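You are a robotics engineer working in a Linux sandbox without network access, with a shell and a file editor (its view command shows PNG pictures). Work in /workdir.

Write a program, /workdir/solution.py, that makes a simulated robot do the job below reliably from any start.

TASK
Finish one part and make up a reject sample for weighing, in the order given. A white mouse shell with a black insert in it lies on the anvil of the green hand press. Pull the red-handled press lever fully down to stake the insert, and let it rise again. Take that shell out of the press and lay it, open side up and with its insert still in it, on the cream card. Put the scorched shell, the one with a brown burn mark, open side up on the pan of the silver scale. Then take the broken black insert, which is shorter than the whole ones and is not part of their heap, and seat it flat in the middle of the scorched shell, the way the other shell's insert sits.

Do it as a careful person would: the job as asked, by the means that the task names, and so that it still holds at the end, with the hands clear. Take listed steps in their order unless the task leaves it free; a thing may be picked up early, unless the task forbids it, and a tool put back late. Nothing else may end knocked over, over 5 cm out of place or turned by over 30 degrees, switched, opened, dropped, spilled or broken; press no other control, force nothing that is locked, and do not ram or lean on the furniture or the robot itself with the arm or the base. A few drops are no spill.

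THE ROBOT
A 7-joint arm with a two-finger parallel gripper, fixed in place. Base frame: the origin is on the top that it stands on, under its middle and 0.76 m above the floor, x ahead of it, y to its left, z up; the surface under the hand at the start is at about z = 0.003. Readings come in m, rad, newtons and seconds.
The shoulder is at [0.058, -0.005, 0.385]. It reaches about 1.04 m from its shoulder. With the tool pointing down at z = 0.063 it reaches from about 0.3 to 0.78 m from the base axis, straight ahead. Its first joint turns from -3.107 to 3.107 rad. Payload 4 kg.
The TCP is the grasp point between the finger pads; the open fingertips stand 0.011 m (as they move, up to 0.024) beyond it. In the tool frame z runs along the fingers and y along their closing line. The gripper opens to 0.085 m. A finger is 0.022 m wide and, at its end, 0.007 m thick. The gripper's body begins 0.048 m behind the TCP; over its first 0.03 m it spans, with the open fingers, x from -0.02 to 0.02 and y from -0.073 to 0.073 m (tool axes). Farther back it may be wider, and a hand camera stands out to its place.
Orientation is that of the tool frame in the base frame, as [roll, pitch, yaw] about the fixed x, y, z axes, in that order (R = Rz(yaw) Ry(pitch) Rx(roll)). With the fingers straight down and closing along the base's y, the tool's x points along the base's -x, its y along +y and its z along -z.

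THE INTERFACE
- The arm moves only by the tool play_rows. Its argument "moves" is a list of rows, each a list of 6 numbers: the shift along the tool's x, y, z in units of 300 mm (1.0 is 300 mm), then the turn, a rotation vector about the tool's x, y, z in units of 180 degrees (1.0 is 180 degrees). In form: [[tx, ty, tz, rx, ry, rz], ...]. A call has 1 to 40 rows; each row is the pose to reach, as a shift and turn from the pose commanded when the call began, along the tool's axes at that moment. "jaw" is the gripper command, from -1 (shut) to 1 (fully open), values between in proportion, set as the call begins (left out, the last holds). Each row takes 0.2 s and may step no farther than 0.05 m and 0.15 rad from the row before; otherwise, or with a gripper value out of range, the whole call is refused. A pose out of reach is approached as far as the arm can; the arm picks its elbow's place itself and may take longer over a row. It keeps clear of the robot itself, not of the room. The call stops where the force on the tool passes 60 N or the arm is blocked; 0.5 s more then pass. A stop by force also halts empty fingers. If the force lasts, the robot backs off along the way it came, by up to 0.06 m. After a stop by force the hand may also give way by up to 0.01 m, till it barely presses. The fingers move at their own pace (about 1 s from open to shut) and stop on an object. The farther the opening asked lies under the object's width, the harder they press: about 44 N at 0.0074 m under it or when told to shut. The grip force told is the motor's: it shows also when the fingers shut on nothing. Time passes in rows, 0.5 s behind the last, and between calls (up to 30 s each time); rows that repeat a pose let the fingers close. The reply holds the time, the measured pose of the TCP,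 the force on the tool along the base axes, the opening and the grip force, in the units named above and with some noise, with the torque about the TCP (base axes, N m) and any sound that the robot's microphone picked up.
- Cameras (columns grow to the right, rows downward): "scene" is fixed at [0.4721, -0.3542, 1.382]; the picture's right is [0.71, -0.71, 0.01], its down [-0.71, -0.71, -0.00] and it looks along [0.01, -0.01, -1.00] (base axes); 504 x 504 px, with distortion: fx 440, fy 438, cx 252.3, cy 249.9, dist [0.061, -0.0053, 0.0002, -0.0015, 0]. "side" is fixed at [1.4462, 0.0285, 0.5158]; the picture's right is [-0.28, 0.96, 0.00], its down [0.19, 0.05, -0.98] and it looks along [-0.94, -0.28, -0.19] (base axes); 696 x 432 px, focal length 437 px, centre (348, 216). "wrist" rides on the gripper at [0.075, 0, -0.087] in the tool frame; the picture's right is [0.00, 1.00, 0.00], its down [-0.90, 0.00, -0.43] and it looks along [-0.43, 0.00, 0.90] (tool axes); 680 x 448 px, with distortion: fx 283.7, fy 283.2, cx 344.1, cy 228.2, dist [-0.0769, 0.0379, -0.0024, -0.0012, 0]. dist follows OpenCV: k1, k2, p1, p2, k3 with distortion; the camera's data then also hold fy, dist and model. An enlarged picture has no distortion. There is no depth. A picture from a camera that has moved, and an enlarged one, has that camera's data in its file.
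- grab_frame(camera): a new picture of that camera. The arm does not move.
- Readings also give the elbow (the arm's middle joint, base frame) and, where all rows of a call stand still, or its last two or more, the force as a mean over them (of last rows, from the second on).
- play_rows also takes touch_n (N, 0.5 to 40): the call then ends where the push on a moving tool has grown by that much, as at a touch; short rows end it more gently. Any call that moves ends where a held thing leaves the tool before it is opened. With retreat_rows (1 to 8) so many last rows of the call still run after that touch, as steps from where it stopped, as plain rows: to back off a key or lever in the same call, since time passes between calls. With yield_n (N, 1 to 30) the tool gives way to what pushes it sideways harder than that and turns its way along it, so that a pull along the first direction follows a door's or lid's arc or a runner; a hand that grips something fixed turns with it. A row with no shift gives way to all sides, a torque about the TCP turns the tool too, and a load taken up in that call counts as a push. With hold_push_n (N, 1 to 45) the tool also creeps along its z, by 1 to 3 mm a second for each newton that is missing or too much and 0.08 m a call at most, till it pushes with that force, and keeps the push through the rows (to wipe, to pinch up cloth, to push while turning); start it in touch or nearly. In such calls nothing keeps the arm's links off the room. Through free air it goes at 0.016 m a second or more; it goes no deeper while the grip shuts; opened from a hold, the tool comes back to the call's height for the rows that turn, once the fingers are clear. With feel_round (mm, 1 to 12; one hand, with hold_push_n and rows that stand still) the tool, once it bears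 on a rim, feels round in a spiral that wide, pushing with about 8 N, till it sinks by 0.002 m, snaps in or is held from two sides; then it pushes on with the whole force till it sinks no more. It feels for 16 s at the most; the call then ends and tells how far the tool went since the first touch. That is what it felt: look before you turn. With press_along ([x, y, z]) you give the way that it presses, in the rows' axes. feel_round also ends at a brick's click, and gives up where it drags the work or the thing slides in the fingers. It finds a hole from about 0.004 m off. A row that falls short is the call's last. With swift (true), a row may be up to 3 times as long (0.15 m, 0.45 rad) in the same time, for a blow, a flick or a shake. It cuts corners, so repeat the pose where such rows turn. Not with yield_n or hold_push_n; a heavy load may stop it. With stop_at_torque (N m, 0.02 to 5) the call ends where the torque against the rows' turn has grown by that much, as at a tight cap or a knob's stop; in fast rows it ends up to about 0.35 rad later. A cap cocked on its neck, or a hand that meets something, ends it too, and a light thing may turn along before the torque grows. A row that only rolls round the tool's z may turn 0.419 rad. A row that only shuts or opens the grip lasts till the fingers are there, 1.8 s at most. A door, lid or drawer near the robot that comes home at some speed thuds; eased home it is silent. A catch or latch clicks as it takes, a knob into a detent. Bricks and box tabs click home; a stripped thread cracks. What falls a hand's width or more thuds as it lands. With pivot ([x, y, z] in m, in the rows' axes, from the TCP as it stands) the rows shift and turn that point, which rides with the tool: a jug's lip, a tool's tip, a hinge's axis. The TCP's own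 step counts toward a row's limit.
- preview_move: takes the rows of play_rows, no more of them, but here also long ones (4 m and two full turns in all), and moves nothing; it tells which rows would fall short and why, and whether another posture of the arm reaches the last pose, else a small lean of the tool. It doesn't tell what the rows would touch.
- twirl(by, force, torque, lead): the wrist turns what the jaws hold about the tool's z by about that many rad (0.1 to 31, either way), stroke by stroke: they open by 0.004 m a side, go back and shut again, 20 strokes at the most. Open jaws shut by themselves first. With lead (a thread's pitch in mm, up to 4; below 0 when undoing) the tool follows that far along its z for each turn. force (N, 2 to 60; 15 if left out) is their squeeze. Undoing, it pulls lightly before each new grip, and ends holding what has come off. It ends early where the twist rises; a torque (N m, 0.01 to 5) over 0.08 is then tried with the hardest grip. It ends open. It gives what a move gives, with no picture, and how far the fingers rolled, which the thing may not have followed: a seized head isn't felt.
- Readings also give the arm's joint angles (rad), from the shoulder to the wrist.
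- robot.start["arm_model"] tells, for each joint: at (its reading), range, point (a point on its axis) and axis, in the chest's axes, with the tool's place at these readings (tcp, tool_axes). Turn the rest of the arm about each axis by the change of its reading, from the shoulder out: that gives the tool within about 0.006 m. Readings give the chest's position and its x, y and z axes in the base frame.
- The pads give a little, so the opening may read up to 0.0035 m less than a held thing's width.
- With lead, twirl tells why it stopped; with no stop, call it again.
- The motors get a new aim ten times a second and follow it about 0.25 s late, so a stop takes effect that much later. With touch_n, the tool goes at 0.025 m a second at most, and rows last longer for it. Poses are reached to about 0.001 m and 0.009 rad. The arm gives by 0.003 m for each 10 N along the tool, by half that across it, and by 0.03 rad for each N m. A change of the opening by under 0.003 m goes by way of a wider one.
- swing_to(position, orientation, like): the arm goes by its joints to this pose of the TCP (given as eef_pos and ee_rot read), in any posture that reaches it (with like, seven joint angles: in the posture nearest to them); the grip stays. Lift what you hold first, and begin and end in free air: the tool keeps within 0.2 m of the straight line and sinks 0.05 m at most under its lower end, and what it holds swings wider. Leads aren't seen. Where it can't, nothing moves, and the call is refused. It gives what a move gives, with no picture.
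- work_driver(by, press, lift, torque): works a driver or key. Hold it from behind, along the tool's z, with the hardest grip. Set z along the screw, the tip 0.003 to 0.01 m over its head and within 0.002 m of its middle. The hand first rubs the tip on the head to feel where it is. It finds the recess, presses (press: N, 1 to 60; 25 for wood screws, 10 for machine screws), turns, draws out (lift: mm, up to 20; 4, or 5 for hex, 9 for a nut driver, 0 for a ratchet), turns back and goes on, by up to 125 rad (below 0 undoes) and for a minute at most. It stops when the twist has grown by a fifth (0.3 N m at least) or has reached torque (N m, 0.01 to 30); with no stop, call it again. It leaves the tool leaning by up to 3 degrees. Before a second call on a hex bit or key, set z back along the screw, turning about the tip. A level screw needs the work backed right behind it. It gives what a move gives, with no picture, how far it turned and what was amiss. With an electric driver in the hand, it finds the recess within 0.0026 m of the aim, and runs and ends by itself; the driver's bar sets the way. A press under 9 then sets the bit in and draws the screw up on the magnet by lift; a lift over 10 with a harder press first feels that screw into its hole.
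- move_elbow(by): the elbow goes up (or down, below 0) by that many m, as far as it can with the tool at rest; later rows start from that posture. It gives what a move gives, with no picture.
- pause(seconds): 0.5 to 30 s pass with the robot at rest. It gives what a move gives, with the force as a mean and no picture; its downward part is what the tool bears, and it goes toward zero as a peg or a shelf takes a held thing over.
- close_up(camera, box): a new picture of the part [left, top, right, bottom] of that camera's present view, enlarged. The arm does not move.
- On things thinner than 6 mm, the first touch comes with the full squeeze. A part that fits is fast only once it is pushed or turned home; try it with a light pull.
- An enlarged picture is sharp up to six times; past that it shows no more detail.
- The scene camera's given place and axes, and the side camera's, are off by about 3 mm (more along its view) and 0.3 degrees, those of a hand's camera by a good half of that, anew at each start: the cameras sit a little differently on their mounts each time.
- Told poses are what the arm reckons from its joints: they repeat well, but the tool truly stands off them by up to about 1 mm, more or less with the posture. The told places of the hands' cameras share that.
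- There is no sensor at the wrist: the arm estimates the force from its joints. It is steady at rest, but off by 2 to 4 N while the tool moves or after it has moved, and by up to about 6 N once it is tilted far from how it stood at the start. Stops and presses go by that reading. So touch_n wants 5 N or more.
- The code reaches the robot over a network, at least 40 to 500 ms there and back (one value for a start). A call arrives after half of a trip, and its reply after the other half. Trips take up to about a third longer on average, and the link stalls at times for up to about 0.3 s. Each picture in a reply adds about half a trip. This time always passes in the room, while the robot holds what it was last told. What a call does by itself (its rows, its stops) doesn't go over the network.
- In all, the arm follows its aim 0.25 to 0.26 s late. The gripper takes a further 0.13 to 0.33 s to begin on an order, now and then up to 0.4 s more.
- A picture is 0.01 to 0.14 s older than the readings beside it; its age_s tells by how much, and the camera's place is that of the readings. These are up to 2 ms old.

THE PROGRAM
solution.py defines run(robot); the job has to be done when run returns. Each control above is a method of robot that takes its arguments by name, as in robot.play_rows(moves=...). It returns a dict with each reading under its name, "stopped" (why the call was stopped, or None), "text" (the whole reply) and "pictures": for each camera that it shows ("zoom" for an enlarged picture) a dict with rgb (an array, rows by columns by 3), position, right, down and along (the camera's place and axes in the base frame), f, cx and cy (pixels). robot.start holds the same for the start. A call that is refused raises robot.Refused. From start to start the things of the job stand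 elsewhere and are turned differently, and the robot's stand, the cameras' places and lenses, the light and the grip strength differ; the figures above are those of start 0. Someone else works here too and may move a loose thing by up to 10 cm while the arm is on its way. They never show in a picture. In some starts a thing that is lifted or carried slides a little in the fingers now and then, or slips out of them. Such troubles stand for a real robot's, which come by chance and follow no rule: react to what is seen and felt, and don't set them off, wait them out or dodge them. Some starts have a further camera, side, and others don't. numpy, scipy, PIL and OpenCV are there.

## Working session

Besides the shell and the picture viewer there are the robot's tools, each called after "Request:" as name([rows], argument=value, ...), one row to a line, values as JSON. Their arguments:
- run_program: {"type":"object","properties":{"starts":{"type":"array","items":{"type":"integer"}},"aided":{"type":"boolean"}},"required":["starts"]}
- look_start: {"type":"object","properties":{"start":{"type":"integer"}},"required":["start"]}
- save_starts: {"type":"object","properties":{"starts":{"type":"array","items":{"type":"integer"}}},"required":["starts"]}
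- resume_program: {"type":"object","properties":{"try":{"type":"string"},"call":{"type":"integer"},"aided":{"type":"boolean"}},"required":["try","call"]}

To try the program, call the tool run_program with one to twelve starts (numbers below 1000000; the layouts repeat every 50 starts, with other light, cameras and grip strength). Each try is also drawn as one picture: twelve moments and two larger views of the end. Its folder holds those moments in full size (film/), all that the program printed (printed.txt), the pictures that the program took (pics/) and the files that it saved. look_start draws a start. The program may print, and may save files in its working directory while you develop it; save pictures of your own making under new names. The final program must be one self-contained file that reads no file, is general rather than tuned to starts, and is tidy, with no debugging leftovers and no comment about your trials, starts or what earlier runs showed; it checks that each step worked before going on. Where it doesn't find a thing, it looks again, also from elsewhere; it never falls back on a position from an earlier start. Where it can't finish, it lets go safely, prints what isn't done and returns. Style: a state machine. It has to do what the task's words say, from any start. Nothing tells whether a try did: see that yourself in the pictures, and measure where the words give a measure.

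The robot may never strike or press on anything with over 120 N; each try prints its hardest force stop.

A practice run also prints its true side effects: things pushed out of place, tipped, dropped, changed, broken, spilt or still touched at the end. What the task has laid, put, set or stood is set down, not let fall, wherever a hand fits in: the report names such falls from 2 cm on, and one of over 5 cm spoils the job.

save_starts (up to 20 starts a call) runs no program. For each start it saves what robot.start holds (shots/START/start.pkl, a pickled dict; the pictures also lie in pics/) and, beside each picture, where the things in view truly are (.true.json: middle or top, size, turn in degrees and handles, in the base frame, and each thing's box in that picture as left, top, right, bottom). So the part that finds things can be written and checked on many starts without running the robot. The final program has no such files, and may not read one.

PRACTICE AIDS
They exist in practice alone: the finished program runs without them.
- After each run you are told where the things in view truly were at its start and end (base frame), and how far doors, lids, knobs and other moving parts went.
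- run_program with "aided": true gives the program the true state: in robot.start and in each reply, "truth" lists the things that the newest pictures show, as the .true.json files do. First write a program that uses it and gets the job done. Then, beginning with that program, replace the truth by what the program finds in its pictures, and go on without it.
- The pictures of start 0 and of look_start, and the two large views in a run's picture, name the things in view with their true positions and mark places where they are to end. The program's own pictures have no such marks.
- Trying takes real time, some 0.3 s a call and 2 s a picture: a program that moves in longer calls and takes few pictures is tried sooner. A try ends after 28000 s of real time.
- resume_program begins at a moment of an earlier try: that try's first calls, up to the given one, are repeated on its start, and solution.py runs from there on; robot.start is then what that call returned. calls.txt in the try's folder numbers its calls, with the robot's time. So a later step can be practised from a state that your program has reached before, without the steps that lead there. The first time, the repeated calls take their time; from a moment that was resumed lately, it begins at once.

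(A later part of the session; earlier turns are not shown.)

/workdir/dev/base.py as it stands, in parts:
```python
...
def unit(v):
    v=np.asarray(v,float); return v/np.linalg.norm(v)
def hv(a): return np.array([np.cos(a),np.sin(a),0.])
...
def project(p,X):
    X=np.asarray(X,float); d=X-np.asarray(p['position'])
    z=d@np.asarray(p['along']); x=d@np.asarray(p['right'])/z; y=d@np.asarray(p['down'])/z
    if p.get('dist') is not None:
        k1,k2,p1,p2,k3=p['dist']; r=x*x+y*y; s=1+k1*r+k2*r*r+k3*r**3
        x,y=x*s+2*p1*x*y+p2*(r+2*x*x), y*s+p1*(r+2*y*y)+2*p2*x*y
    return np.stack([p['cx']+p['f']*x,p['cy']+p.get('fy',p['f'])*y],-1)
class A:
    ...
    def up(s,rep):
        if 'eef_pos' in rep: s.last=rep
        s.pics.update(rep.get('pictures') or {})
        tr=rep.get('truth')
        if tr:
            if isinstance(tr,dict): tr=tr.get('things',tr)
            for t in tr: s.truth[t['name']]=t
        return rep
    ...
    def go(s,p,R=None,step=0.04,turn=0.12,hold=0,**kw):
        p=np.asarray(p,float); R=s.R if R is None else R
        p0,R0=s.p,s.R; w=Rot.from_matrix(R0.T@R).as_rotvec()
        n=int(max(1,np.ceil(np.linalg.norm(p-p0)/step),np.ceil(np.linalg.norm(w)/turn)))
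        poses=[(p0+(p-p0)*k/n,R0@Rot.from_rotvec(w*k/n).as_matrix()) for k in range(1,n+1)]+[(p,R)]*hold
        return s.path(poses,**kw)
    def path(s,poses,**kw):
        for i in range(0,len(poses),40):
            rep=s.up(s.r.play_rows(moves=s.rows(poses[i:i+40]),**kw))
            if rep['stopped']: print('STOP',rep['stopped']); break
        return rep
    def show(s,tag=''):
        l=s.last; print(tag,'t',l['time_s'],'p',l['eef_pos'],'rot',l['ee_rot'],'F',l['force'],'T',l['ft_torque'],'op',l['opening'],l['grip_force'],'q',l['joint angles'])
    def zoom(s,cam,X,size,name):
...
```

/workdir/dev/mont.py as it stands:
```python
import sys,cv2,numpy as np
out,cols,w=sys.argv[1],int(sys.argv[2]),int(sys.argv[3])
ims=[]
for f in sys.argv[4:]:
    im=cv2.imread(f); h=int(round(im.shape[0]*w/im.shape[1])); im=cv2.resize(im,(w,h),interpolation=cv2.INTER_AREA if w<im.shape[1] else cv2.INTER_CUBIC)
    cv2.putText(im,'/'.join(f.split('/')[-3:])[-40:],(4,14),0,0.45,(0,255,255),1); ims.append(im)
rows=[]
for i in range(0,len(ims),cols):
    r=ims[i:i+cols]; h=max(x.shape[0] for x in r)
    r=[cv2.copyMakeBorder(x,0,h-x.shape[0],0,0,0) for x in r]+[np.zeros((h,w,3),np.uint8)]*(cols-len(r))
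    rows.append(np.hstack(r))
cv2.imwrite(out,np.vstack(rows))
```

View /tmp/a.png

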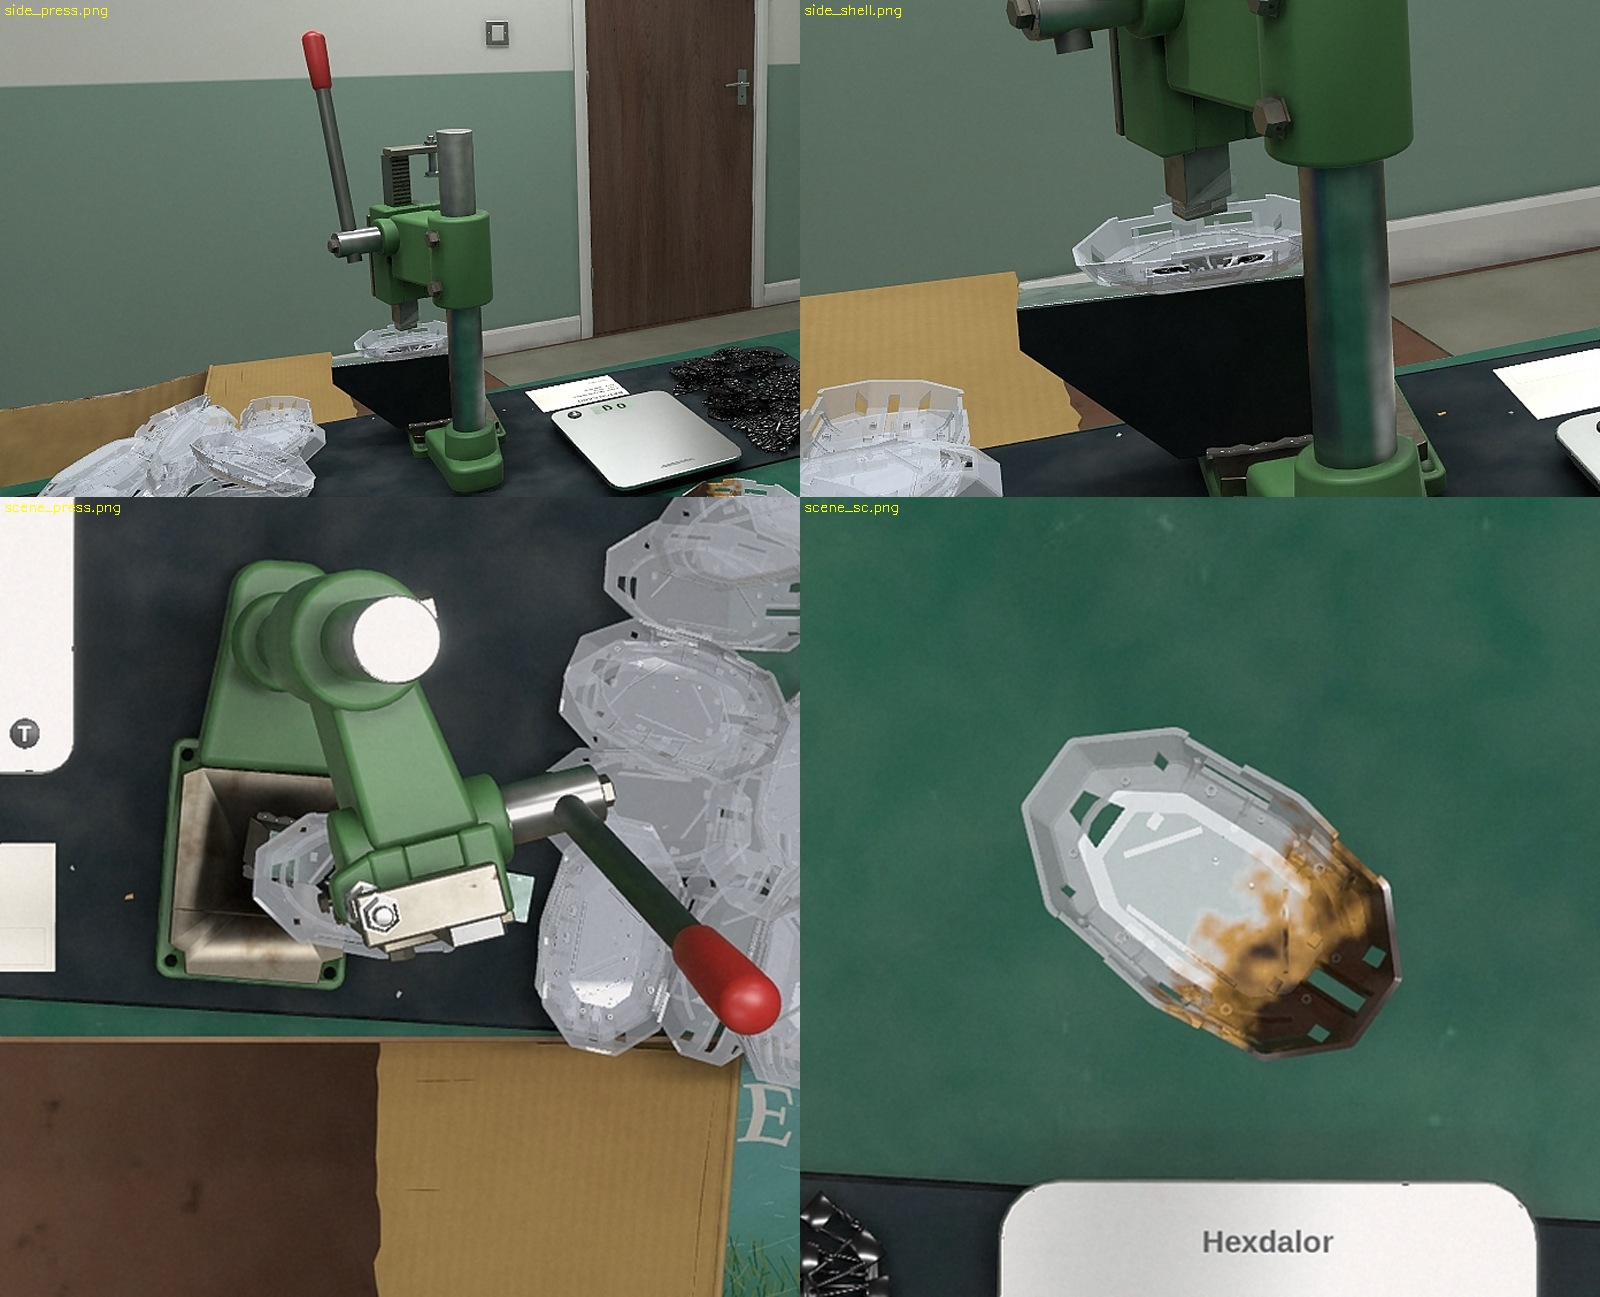

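View /tmp/b.png

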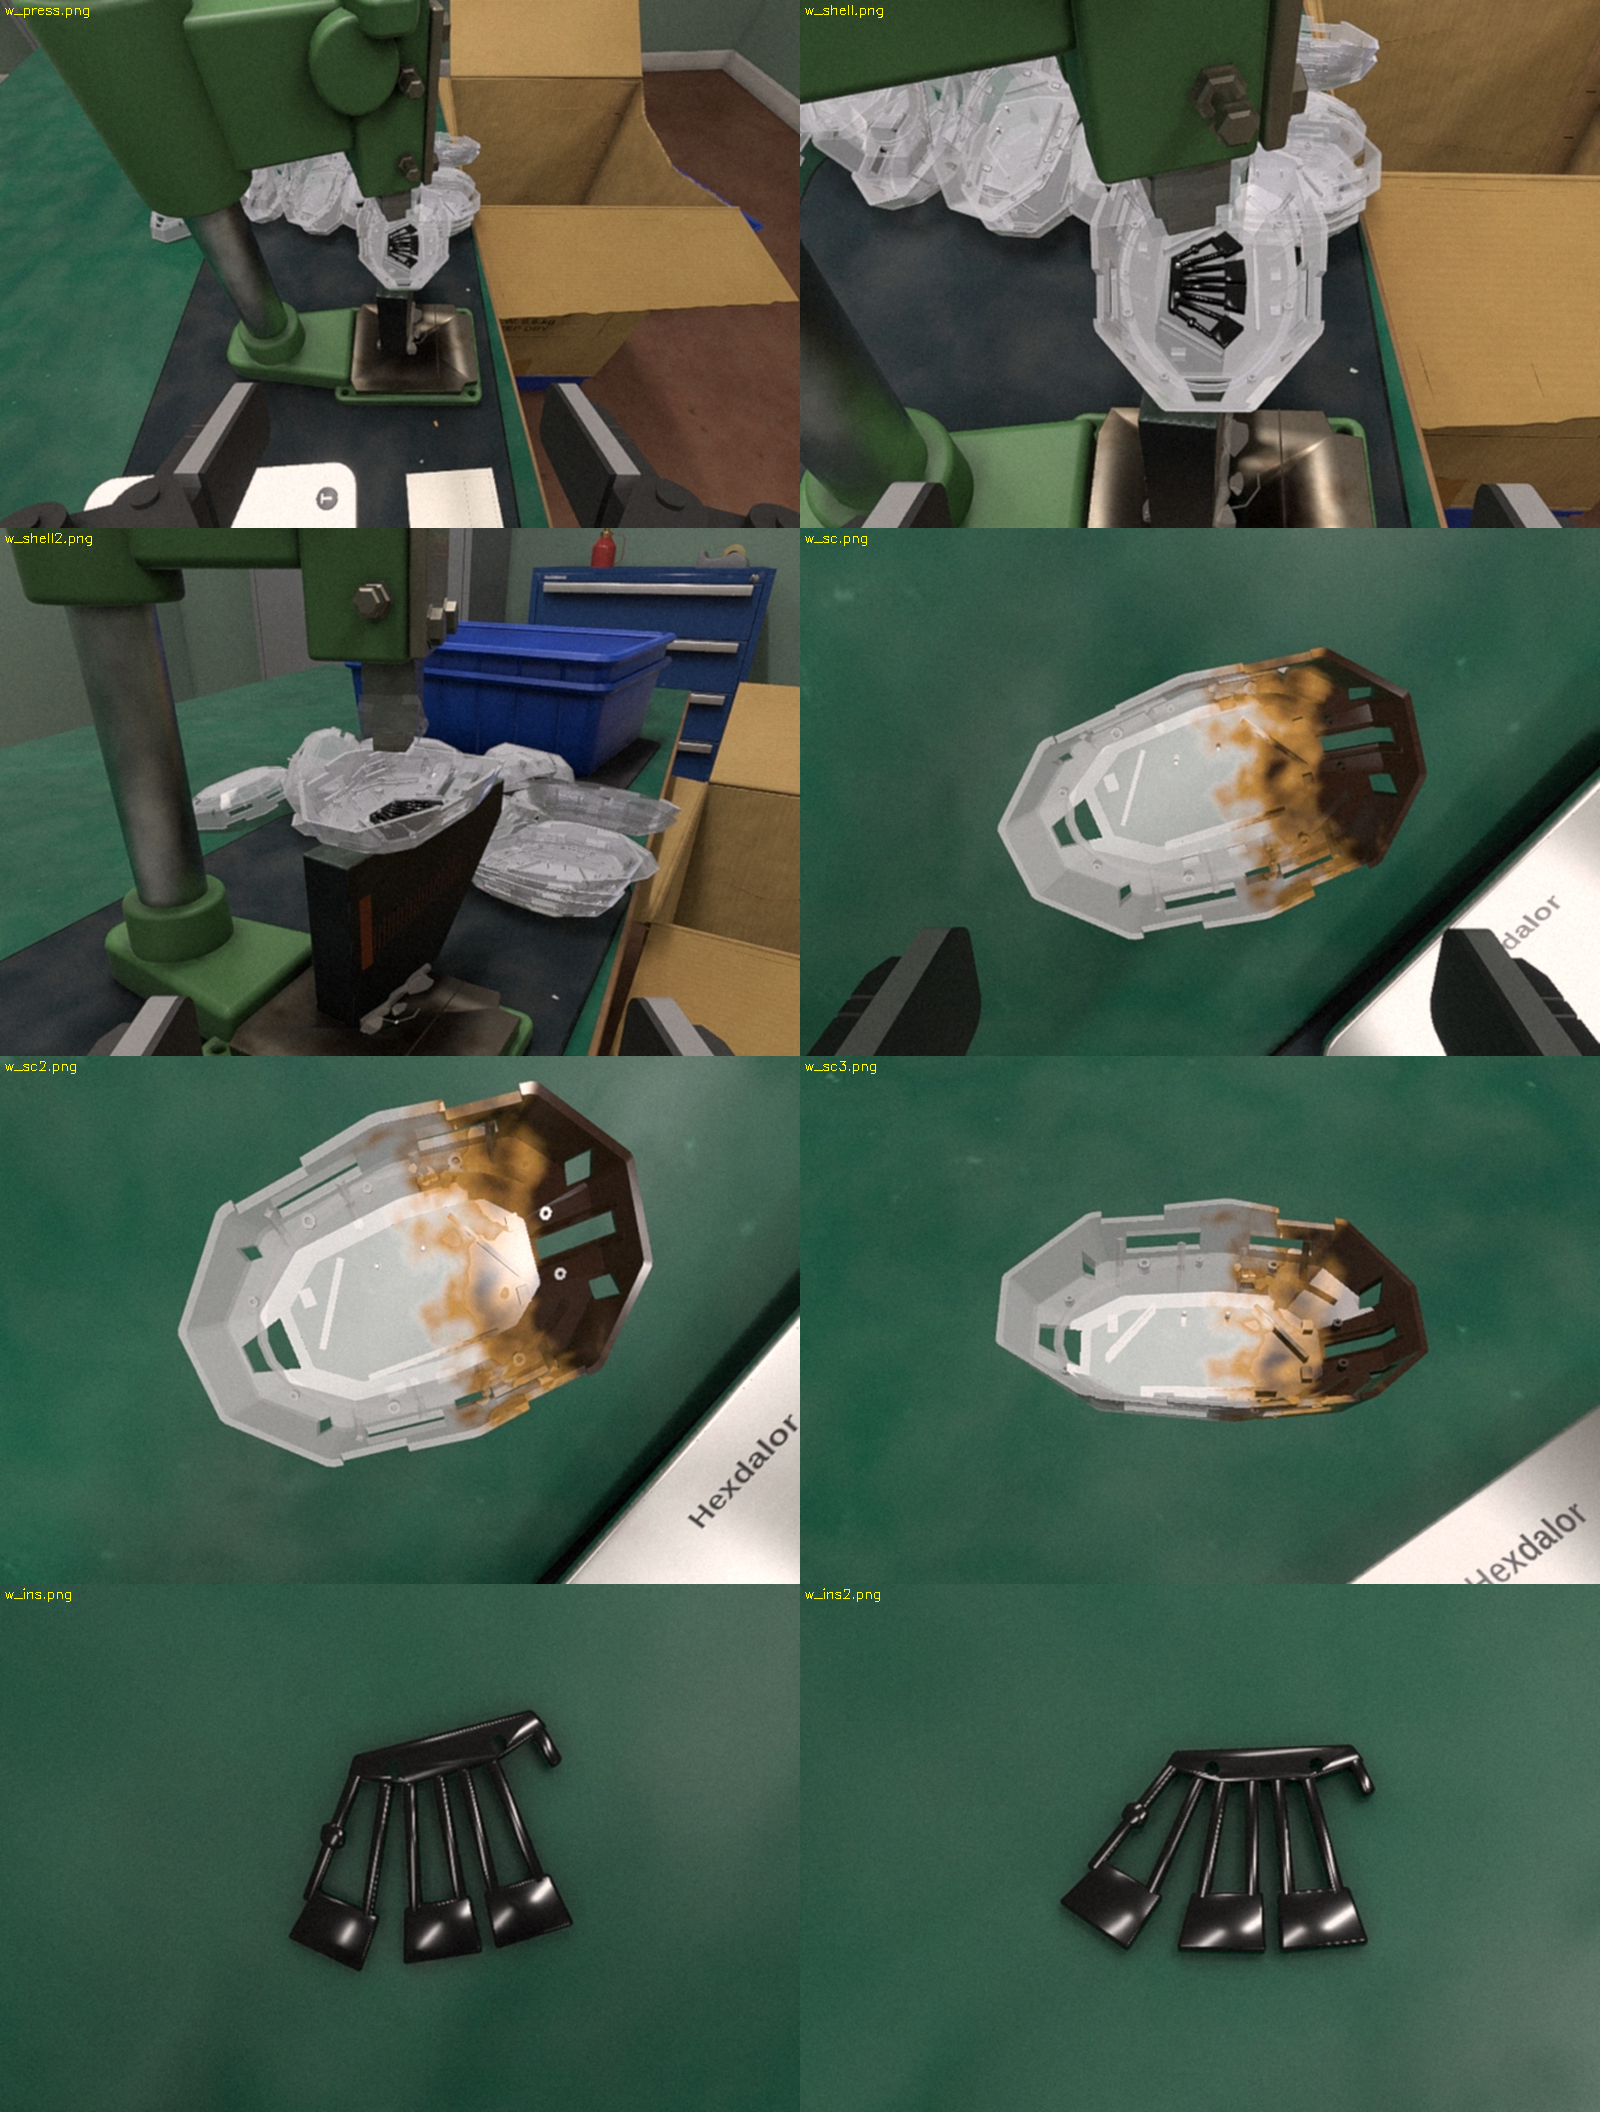

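```bash
cd /workdir/dev; cat > geo.py <<'E'
from base import *
import json
def load(f):
    if f.endswith('.pkl'): return pickle.load(open(f,'rb'))
    p=json.load(open(f[:-4]+'.json')); p={k:(np.array(v) if isinstance(v,list) else v) for k,v in p.items()}
    p['rgb']=cv2.imread(f)[...,::-1].copy(); return p
def ortho(p,c,yaw,z,half=(0.08,0.06),res=0.0002):
    xs=np.arange(-half[0],half[0],res); ys=np.arange(half[1],-half[1],-res)
    X,Y=np.meshgrid(xs,ys); P=np.array([c[0],c[1],z])+X[...,None]*hv(yaw)+Y[...,None]*hv(yaw+np.pi/2)
    uv=project(p,P).astype(np.float32)
    return cv2.remap(p['rgb'],uv[...,0],uv[...,1],cv2.INTER_CUBIC)
def grid(im,half,res,step=0.01):
    im=im.copy(); o=im.copy()
    for x in np.arange(-int(half[0]/step),int(half[0]/step)+1):
        u=int(round((x*step+half[0])/res)); cv2.line(o,(u,0),(u,im.shape[0]),(255,255,0) if x else (255,0,0),1); cv2.putText(im,str(int(x*step*1000)),(u+2,12),0,0.4,(255,255,0))
    for y in np.arange(-int(half[1]/step),int(half[1]/step)+1):
        v=int(round((half[1]-y*step)/res)); cv2.line(o,(0,v),(im.shape[1],v),(255,255,0) if y else (255,0,0),1); cv2.putText(im,str(int(y*step*1000)),(2,v-2),0,0.4,(255,255,0))
    return cv2.addWeighted(im,0.7,o,0.3,0)
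def ray(p,uv):
    x=(uv[0]-p['cx'])/p['f']; y=(uv[1]-p['cy'])/p.get('fy',p['f'])
    if p.get('dist') is not None:
        x,y=cv2.undistortPoints(np.array([[[x,y]]],float),np.eye(3),np.array(p['dist'],float))[0,0]
    return unit(x*p['right']+y*p['down']+p['along'])
def tri(obs):
    A=np.zeros((3,3)); b=np.zeros(3)
    for p,uv in obs:
        d=ray(p,uv); M=np.eye(3)-np.outer(d,d); A+=M; b+=M@p['position']
    X=np.linalg.solve(A,b)
    return X,[float(np.round(np.linalg.norm(project(p,X)-uv),1)) for p,uv in obs]
E
python3 - <<'E'
from geo import *
d='../runs/003_start0/'
a,b,c=[load(d+n+'.pkl') for n in('w_sc','w_sc2','w_sc3')]
s=680/800
def u(x,y,x0,y0): return np.array([(x-x0+.5)*s-.5,(y-y0+.5)*s-.5])
V={'rear tip':[(998,828),(178,1331),(997,1340)],
'rear L1':[(1041,740),(219,1209),(1003,1275)],
'front tip':[(1427,771),(653,1266),(1428,1350)],
'front L1':[(1410,692),(636,1158),(1411,1274)],
'front L2':[(1325,648),(533,1081),(1341,1219)],
'side mid L':[(1180,679),(374,1114),(1230,1198)],
'pin1':[(1176,760),(376,1266),(1184,1314)],
'pin2':[(1218,746),(423,1248),(1227,1314)],
'rear R1':[(1030,900),(222,1420),None],
'rear R2':[(1132,939),(331,1466),None],
'rib top':[(1143,750),(340,1259),(1155,1305)],
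'rib bot':[(1126,823),(324,1349),(1112,1356)],
}
yaw=np.radians(-81);C=np.array([0.609,-0.157,0])
for k,v in V.items():
    obs=[(p,u(*q,*o)) for p,q,o in zip((a,b,c),v,((800,528),(0,1056),(800,1056))) if q]
    X,e=tri(obs); X=X-C
    print(k,np.round(np.array([X@hv(yaw),X@hv(yaw+np.pi/2),X[2]])*1000,1),e)
h=(0.08,0.06)
ims=[grid(ortho(p,C,yaw,z,h),h,0.0002) for p,z in((b,0.026),(b,0.002),(a,0.026),(a,0.002))]
cv2.imwrite('/tmp/a.png',np.vstack([np.hstack(ims[:2]),np.hstack(ims[2:])])[...,::-1])
E
```

```text
rear tip [-68.4   8.2  -0.1] [9.5, 15.9, 11.5]
rear L1 [-51.4  33.2  -3. ] [21.7, 31.0, 36.0]
front tip [ 66.6 -13.6  19.3] [2.4, 3.9, 1.5]
front L1 [65.2 12.2 23.3] [3.5, 7.0, 4.1]
front L2 [45.3 33.  26.1] [2.4, 2.2, 3.5]
side mid L [ 8.5 38.1 29.5] [2.8, 1.8, 1.2]
pin1 [-4.5 10.2  6.3] [0.5, 1.1, 0.6]
pin2 [ 9.6 10.3  6.5] [0.7, 1.8, 1.1]
rear R1 [-60.8 -13.5  23.2] [2.5, 2.9]
rear R2 [-34.8 -35.8  26.4] [0.9, 1.1]
rib top [-13.7  15.7   3.9] [1.2, 2.0, 0.8]
rib bot [-27.7  -5.7   4.7] [0.7, 0.9, 0.6]
```

View /tmp/a.png

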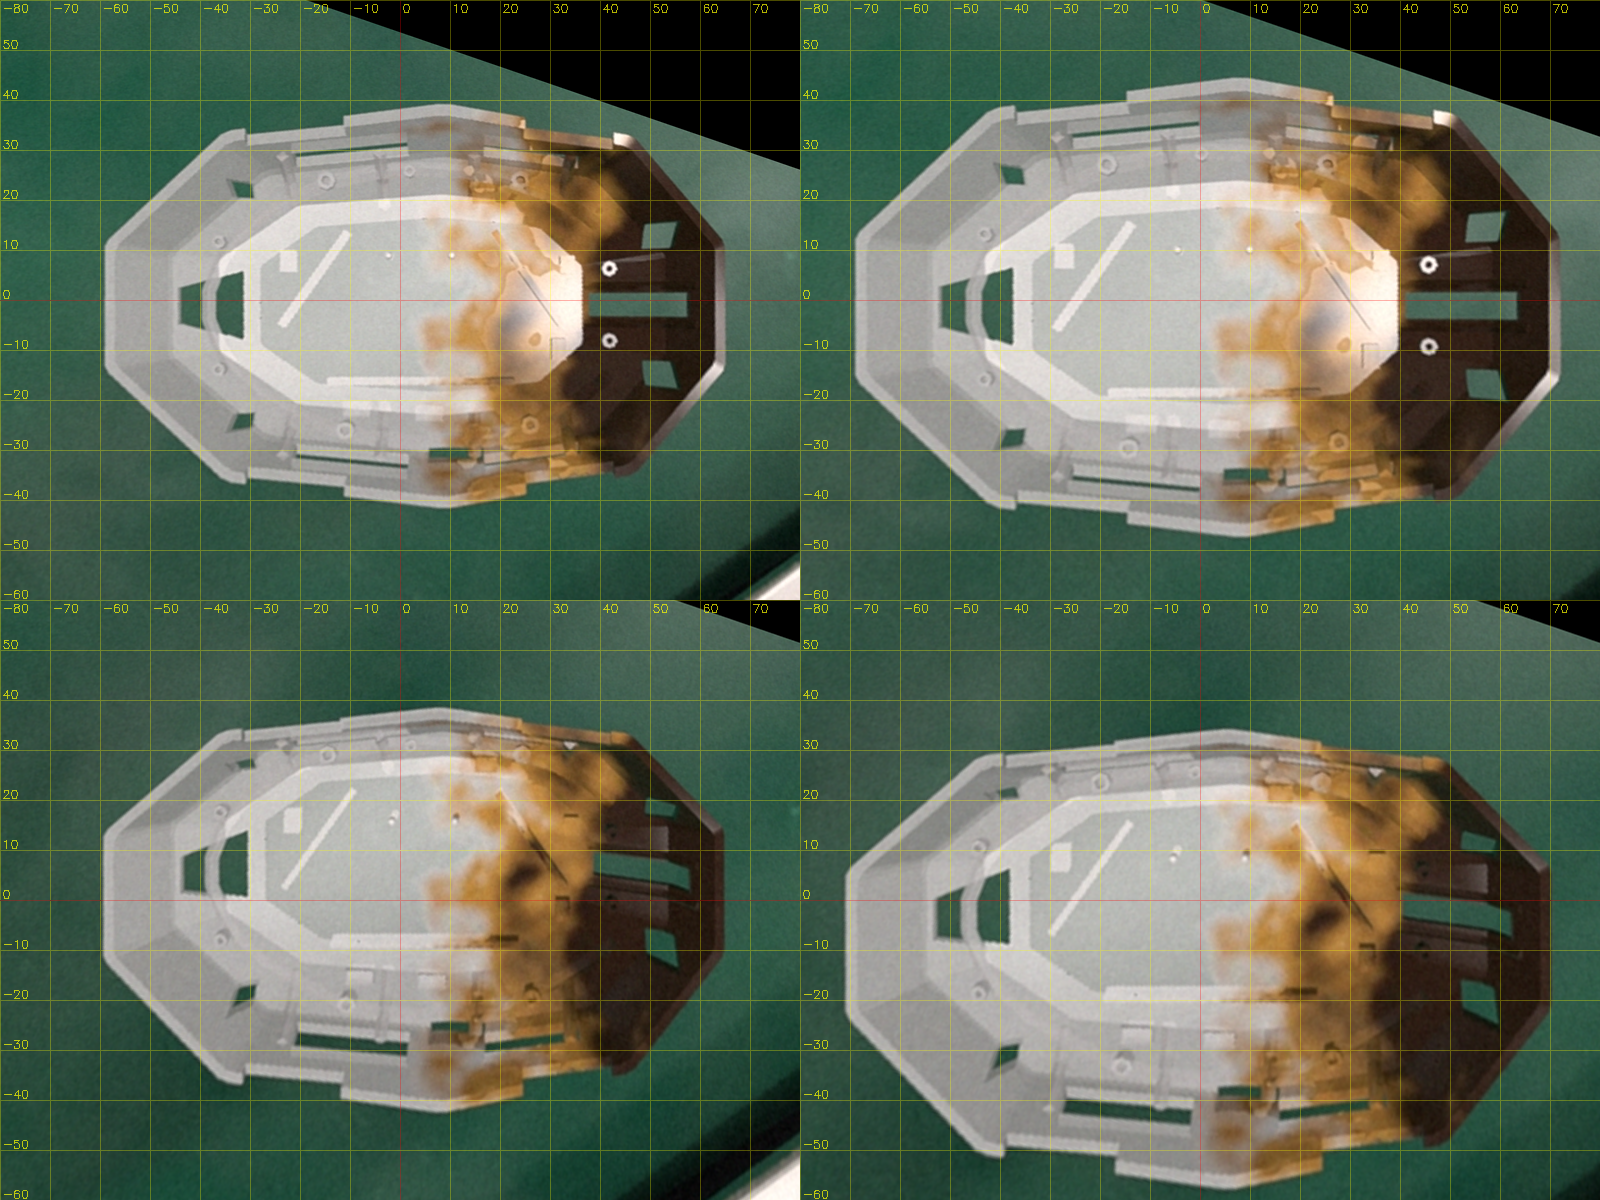

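```bash
cd /workdir; cat > dev/e2.py <<'E'
def jaw(w): return float(np.clip(w/0.085*2-1,-1,1))
def run(robot):
    a=A(robot); T=a.truth
    sh=np.array(T['mouse shell']['centre']); L=T['press lever']
    piv=np.array(L['pivot']); ax=unit(L['axis']); h=np.array(L['handles'][0]); r0=h-piv; r0-=ax*(r0@ax); rad=np.linalg.norm(r0); r0/=rad
    def pose(deg,back=0.):
        r=Rot.from_rotvec(ax*np.radians(deg)).apply(r0)
        return piv+r*rad-ax*back, np.column_stack([r,np.cross(ax,r),ax])
    p,R=pose(0,0.12)
    a.up(robot.swing_to(position=list(p),orientation=list(Rot.from_matrix(R).as_euler('xyz')))); a.show()
    a.go(p,R); a.show()
    a.zoom('wrist',h,0.2,'w_handle')
    a.go(*pose(0),touch_n=10); a.show()
    a.go(*pose(0),jaw=jaw(0.03),hold=4); a.show()
    a.zoom('wrist',h,0.2,'w_handle2')
    for d in list(range(10,101,10))+[104,106,108,110,112,114,116,118]:
        rep=a.go(*pose(d),step=0.015,hold=2)
        t=np.cross(ax,pose(d)[1][:,0]); F=np.array(rep['force']); e=a.p-piv
        print(d,'meas',round(np.degrees(np.arctan2(np.cross(r0,e)@ax,r0@e)),1),'Ft',round(F@t,1),F,rep['joint angles'],[l for l in rep['text'].split('\n') if 'sound' in l or 'hear' in l], a.up(robot.grab_frame(camera='side')) and T['press lever']['now'])
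        if d in(60,100,110): a.zoom('side',sh+[0,0,0.03],0.4,'side_%d'%d)
        if abs(F@t)>40: break
    print(rep['text'])
    a.zoom('wrist',a.p,0.3,'w_down')
    a.zoom('scene',sh,0.6,'scene_down')
    a.path([pose(x) for x in np.arange(d,-1,-4.)]); a.show()
    a.go(*pose(0),jaw=1,hold=3)
    a.go(*pose(0,0.12)); a.show()
    a.zoom('side',sh,0.2,'side_after')
E
cat dev/base.py dev/e2.py > solution.py
```

```text
(no output)
```

Request:
run_program(starts=[0], aided=true)

```text
start 0: the program ran to its end; ended at 68 s after 59 calls; force stops 0; side effects: none; picture: runs/004_start0/film.png
truly, at the start (base frame, m): press lever middle [0.606, -0.625, 0.364], turned to -0.0 degrees (shut 0.0, open 110.0); mouse shell middle [0.537, -0.595, 0.129], turned -49.0 degrees; batch card middle [0.354, -0.452, 0.003], turned -45.0 degrees; scorched mouse shell middle [0.609, -0.157, 0.014], turned -81.0 degrees; bench scale pan top [0.494, -0.298, 0.021], turned -45.0 degrees; broken button insert middle [0.554, 0.066, 0.002], turned -88.0 degrees; mouse shell seat top [0.609, -0.157, 0.002], turned -81.0 degrees
truly, at the end (base frame, m): press lever middle [0.606, -0.625, 0.364], turned to -0.0 degrees (shut 0.0, open 110.0); mouse shell middle [0.537, -0.595, 0.129], turned -49.0 degrees; batch card middle [0.354, -0.452, 0.003], turned -45.0 degrees; scorched mouse shell middle [0.609, -0.157, 0.014], turned -81.0 degrees; bench scale pan top [0.494, -0.298, 0.021], turned -45.0 degrees; broken button insert middle [0.554, 0.066, 0.002], turned -88.0 degrees; mouse shell seat top [0.609, -0.157, 0.002], turned -81.0 degrees; press ram middle [0.544, -0.589, 0.274], slid to 0.0 (shut 0.0, open 0.031); hand press middle [0.567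, -0.554, 0.203], turned -45.0 degrees; button insert middle [0.537, -0.595, 0.119], turned -50.0 degrees
truly, parts that move: press lever turns from 0 (shut) to 110 (open) degrees: -0 at the start, -0 to 105.7 on the way, -0 at the end; press ram slides from 0 (shut) to 31 (open) mm: 0 at the start, 0 to 29.4 on the way, 0 at the end
855, 1.34, -0.747, -2.522] [] 105.1
STOP stopped in row 4: the arm was blocked (hand on something outside); the commanded pose is now the measured one
114 meas 105.9 Ft -6.3 [ 1.  -1.3  7.8] [-1.468, 1.653, -0.681, 0.857, 1.321, -0.756, -2.529] [] 104.8
STOP stopped in row 5: the arm was blocked (hand on something outside); the commanded pose is now the measured one
116 meas 105.9 Ft -6.8 [ 1.4 -2.1  8.2] [-1.468, 1.655, -0.681, 0.862, 1.304, -0.759, -2.546] [] 105.7
STOP stopped in row 5: the arm was blocked (hand on something outside); the commanded pose is now the measured one
118 meas 105.8 Ft -5.9 [ 2.9 -1.6  8.4] [-1.466, 1.656, -0.675, 0.859, 1.299, -0.768, -2.573] [] 105.7
time_s: 56.3
eef_pos: [0.5324, -0.7539, 0.166]
ee_rot: [-1.52, 0.738, -2.096]
force: [2.9, -1.6, 8.4]
mean force: [-4.66, -18.42, 29.79]
ft_torque: [0.15, 0.84, -0.22]
opening: 0.0308
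grip_force: 2.4
joint angles: [-1.466, 1.656, -0.675, 0.859, 1.299, -0.768, -2.573]
elbow: [0.0969, -0.4179, 0.3531]
joints allow a turn about the tool's z of: [0.524, -6.283]
chest position: [-0.0001, 0.0001, 0.3849]
chest axes: [[1.0, 0.0001, 0.0001], [-0.0001, 1.0, -0.0001], [-0.0001, 0.0001, 1.0]]
stops so far: 4
stopped in row 5: the arm was blocked (hand on something outside); the commanded pose is now the measured one
w_down [0, 0, 680, 448] (449, 680, 3) {'position': array([ 0.4299, -0.756 ,  0.1125]), 'right': array([ 0.3824,  0.5565, -0.7377]), 'down': array([-0.0291,  0.8052,  0.5923]), 'along': array([ 0.9235, -0.205 ,  0.3241]), 'f': 274.1, 'cx': 342.1, 'cy': 227.4, 'age_s': 0.037}
scene_down [216, 188, 426, 398] (504, 504, 3) {'position': array([ 0.4721, -0.3542,  1.382 ]), 'right': array([ 0.7073, -0.7067,  0.0147]), 'down': array([-7.068e-01, -7.074e-01, -5.000e-04]), 'along': array([ 0.0108, -0.01  , -0.9999]), 'f': 1057.3, 'cx': 88.5, 'cy': 149.0, 'age_s': 0.093}
 t 64.3 p [0.5901, -0.6596, 0.4684] rot [-1.586, -1.25, -2.089] F [3.9, 1.2, 4.3] T [0.17, 0.7, -0.07] op 0.0308 1.2 q [-1.307, 0.902, -0.412, 1.356, 0.859, -0.656, -0.7]
 t 67.6 p [0.4895, -0.5916, 0.4722] rot [-1.566, -1.284, -2.114] F [3.0, -1.0, 3.4] T [0.14, 0.71, -0.09] op 0.0853 0.0 q [-1.468, 0.717, -0.391, 1.765, 0.824, -0.887, -0.578]
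side_after [173, 246, 252, 325] (432, 696, 3) {'position': array([1.4462, 0.0285, 0.5158]), 'right': array([-0.2831,  0.9591,  0.    ]), 'down': array([ 0.1858,  0.0549, -0.9811]), 'along': array([-0.9409, -0.2778, -0.1938]), 'f': 2389.8, 'cx': 1089.0, 'cy': -164.1, 'age_s': 0.121}
```

```bash
cd /workdir/runs/004_start0; grep -v "^side_\|^w_\|^scene_" printed.txt | head -30 | cut -c1-220; python3 /workdir/dev/mont.py /tmp/a.png 3 640 w_handle.png w_handle2.png side_60.png side_100.png side_110.png w_down.png scene_down.png side_after.png
```

```text
 t 8.5 p [0.4887, -0.5925, 0.4717] rot [-1.564, -1.283, -2.114] F [2.4, -0.9, 2.5] T [0.12, 0.55, -0.04] op 0.0853 0.0 q [-1.491, 0.728, -0.424, 1.761, 0.833, -0.874, -0.565]
 t 9.4 p [0.488, -0.5919, 0.4718] rot [-1.571, -1.291, -2.107] F [3.6, -0.6, 2.7] T [0.18, 0.58, -0.15] op 0.0853 0.0 q [-1.489, 0.724, -0.421, 1.763, 0.834, -0.874, -0.559]
 t 15.5 p [0.5923, -0.6533, 0.4717] rot [-1.571, -1.291, -2.105] F [2.5, -0.2, 3.7] T [0.12, 0.77, 0.0] op 0.0853 0.1 q [-1.304, 0.892, -0.421, 1.377, 0.827, -0.66, -0.625]
 t 17.1 p [0.5913, -0.6532, 0.4725] rot [-1.564, -1.286, -2.112] F [3.5, -0.9, 4.2] T [0.18, 0.78, -0.05] op 0.0295 0.0 q [-1.307, 0.892, -0.424, 1.379, 0.827, -0.661, -0.63]
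10 meas 10.1 Ft -5.4 [5.3 1.1 4.7] [-1.375, 0.958, -0.489, 1.302, 0.949, -0.625, -0.855] [] 9.2
20 meas 19.9 Ft -4.5 [3.2 1.2 3.9] [-1.426, 1.033, -0.536, 1.232, 1.054, -0.618, -1.063] [] 19.0
30 meas 30.1 Ft -6.1 [4.  1.8 5. ] [-1.459, 1.11, -0.569, 1.157, 1.161, -0.616, -1.285] [] 29.2
40 meas 39.8 Ft -5.2 [3.9 0.8 4.5] [-1.478, 1.187, -0.583, 1.086, 1.246, -0.63, -1.497] [] 39.0
50 meas 50.2 Ft -6.5 [2.7 1.2 6. ] [-1.489, 1.257, -0.585, 1.025, 1.306, -0.642, -1.696] [] 49.3
60 meas 59.7 Ft -6.8 [ 3.9 -2.1  7. ] [-1.497, 1.339, -0.611, 0.965, 1.354, -0.66, -1.857] [] 59.0
70 meas 70.2 Ft -6.8 [ 3.5 -2.7  6.8] [-1.494, 1.405, -0.609, 0.927, 1.375, -0.677, -2.028] [] 69.4
80 meas 79.8 Ft -6.9 [ 2.6 -1.   7. ] [-1.487, 1.473, -0.611, 0.887, 1.381, -0.7, -2.171] [] 79.1
90 meas 90.0 Ft -7.6 [ 3.1 -2.2  7.8] [-1.478, 1.543, -0.616, 0.852, 1.388, -0.73, -2.313] [] 89.2
100 meas 100.1 Ft -6.8 [ 2.6 -1.   7.8] [-1.471, 1.599, -0.641, 0.859, 1.349, -0.733, -2.402] [] 99.4
104 meas 103.5 Ft -7.6 [ 4.1 -2.9  8.6] [-1.473, 1.625, -0.667, 0.85, 1.377, -0.731, -2.449] [] 102.8
106 meas 103.6 Ft -12.6 [ 2.2 -5.1 12.8] [-1.475, 1.632, -0.682, 0.86, 1.351, -0.73, -2.449] [] 102.8
108 meas 104.3 Ft -21.7 [  0.5 -10.3  20.4] [-1.473, 1.639, -0.677, 0.846, 1.367, -0.74, -2.496] [] 103.6
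STOP stopped in row 4: the arm was blocked (hand on something outside); the commanded pose is now the measured one
110 meas 105.5 Ft -6.3 [1.4 0.2 8.5] [-1.47, 1.646, -0.677, 0.853, 1.346, -0.745, -2.498] ['heard: thud'] 104.1
112 meas 105.8 Ft -22.3 [-2.  -9.7 21. ] [-1.47, 1.649, -0.679, 0.855, 1.34, -0.747, -2.522] [] 105.1
STOP stopped in row 4: the arm was blocked (hand on something outside); the commanded pose is now the measured one
114 meas 105.9 Ft -6.3 [ 1.  -1.3  7.8] [-1.468, 1.653, -0.681, 0.857, 1.321, -0.756, -2.529] [] 104.8
STOP stopped in row 5: the arm was blocked (hand on something outside); the commanded pose is now the measured one
116 meas 105.9 Ft -6.8 [ 1.4 -2.1  8.2] [-1.468, 1.655, -0.681, 0.862, 1.304, -0.759, -2.546] [] 105.7
STOP stopped in row 5: the arm was blocked (hand on something outside); the commanded pose is now the measured one
118 meas 105.8 Ft -5.9 [ 2.9 -1.6  8.4] [-1.466, 1.656, -0.675, 0.859, 1.299, -0.768, -2.573] [] 105.7
time_s: 56.3
eef_pos: [0.5324, -0.7539, 0.166]
ee_rot: [-1.52, 0.738, -2.096]
force: [2.9, -1.6, 8.4]
```

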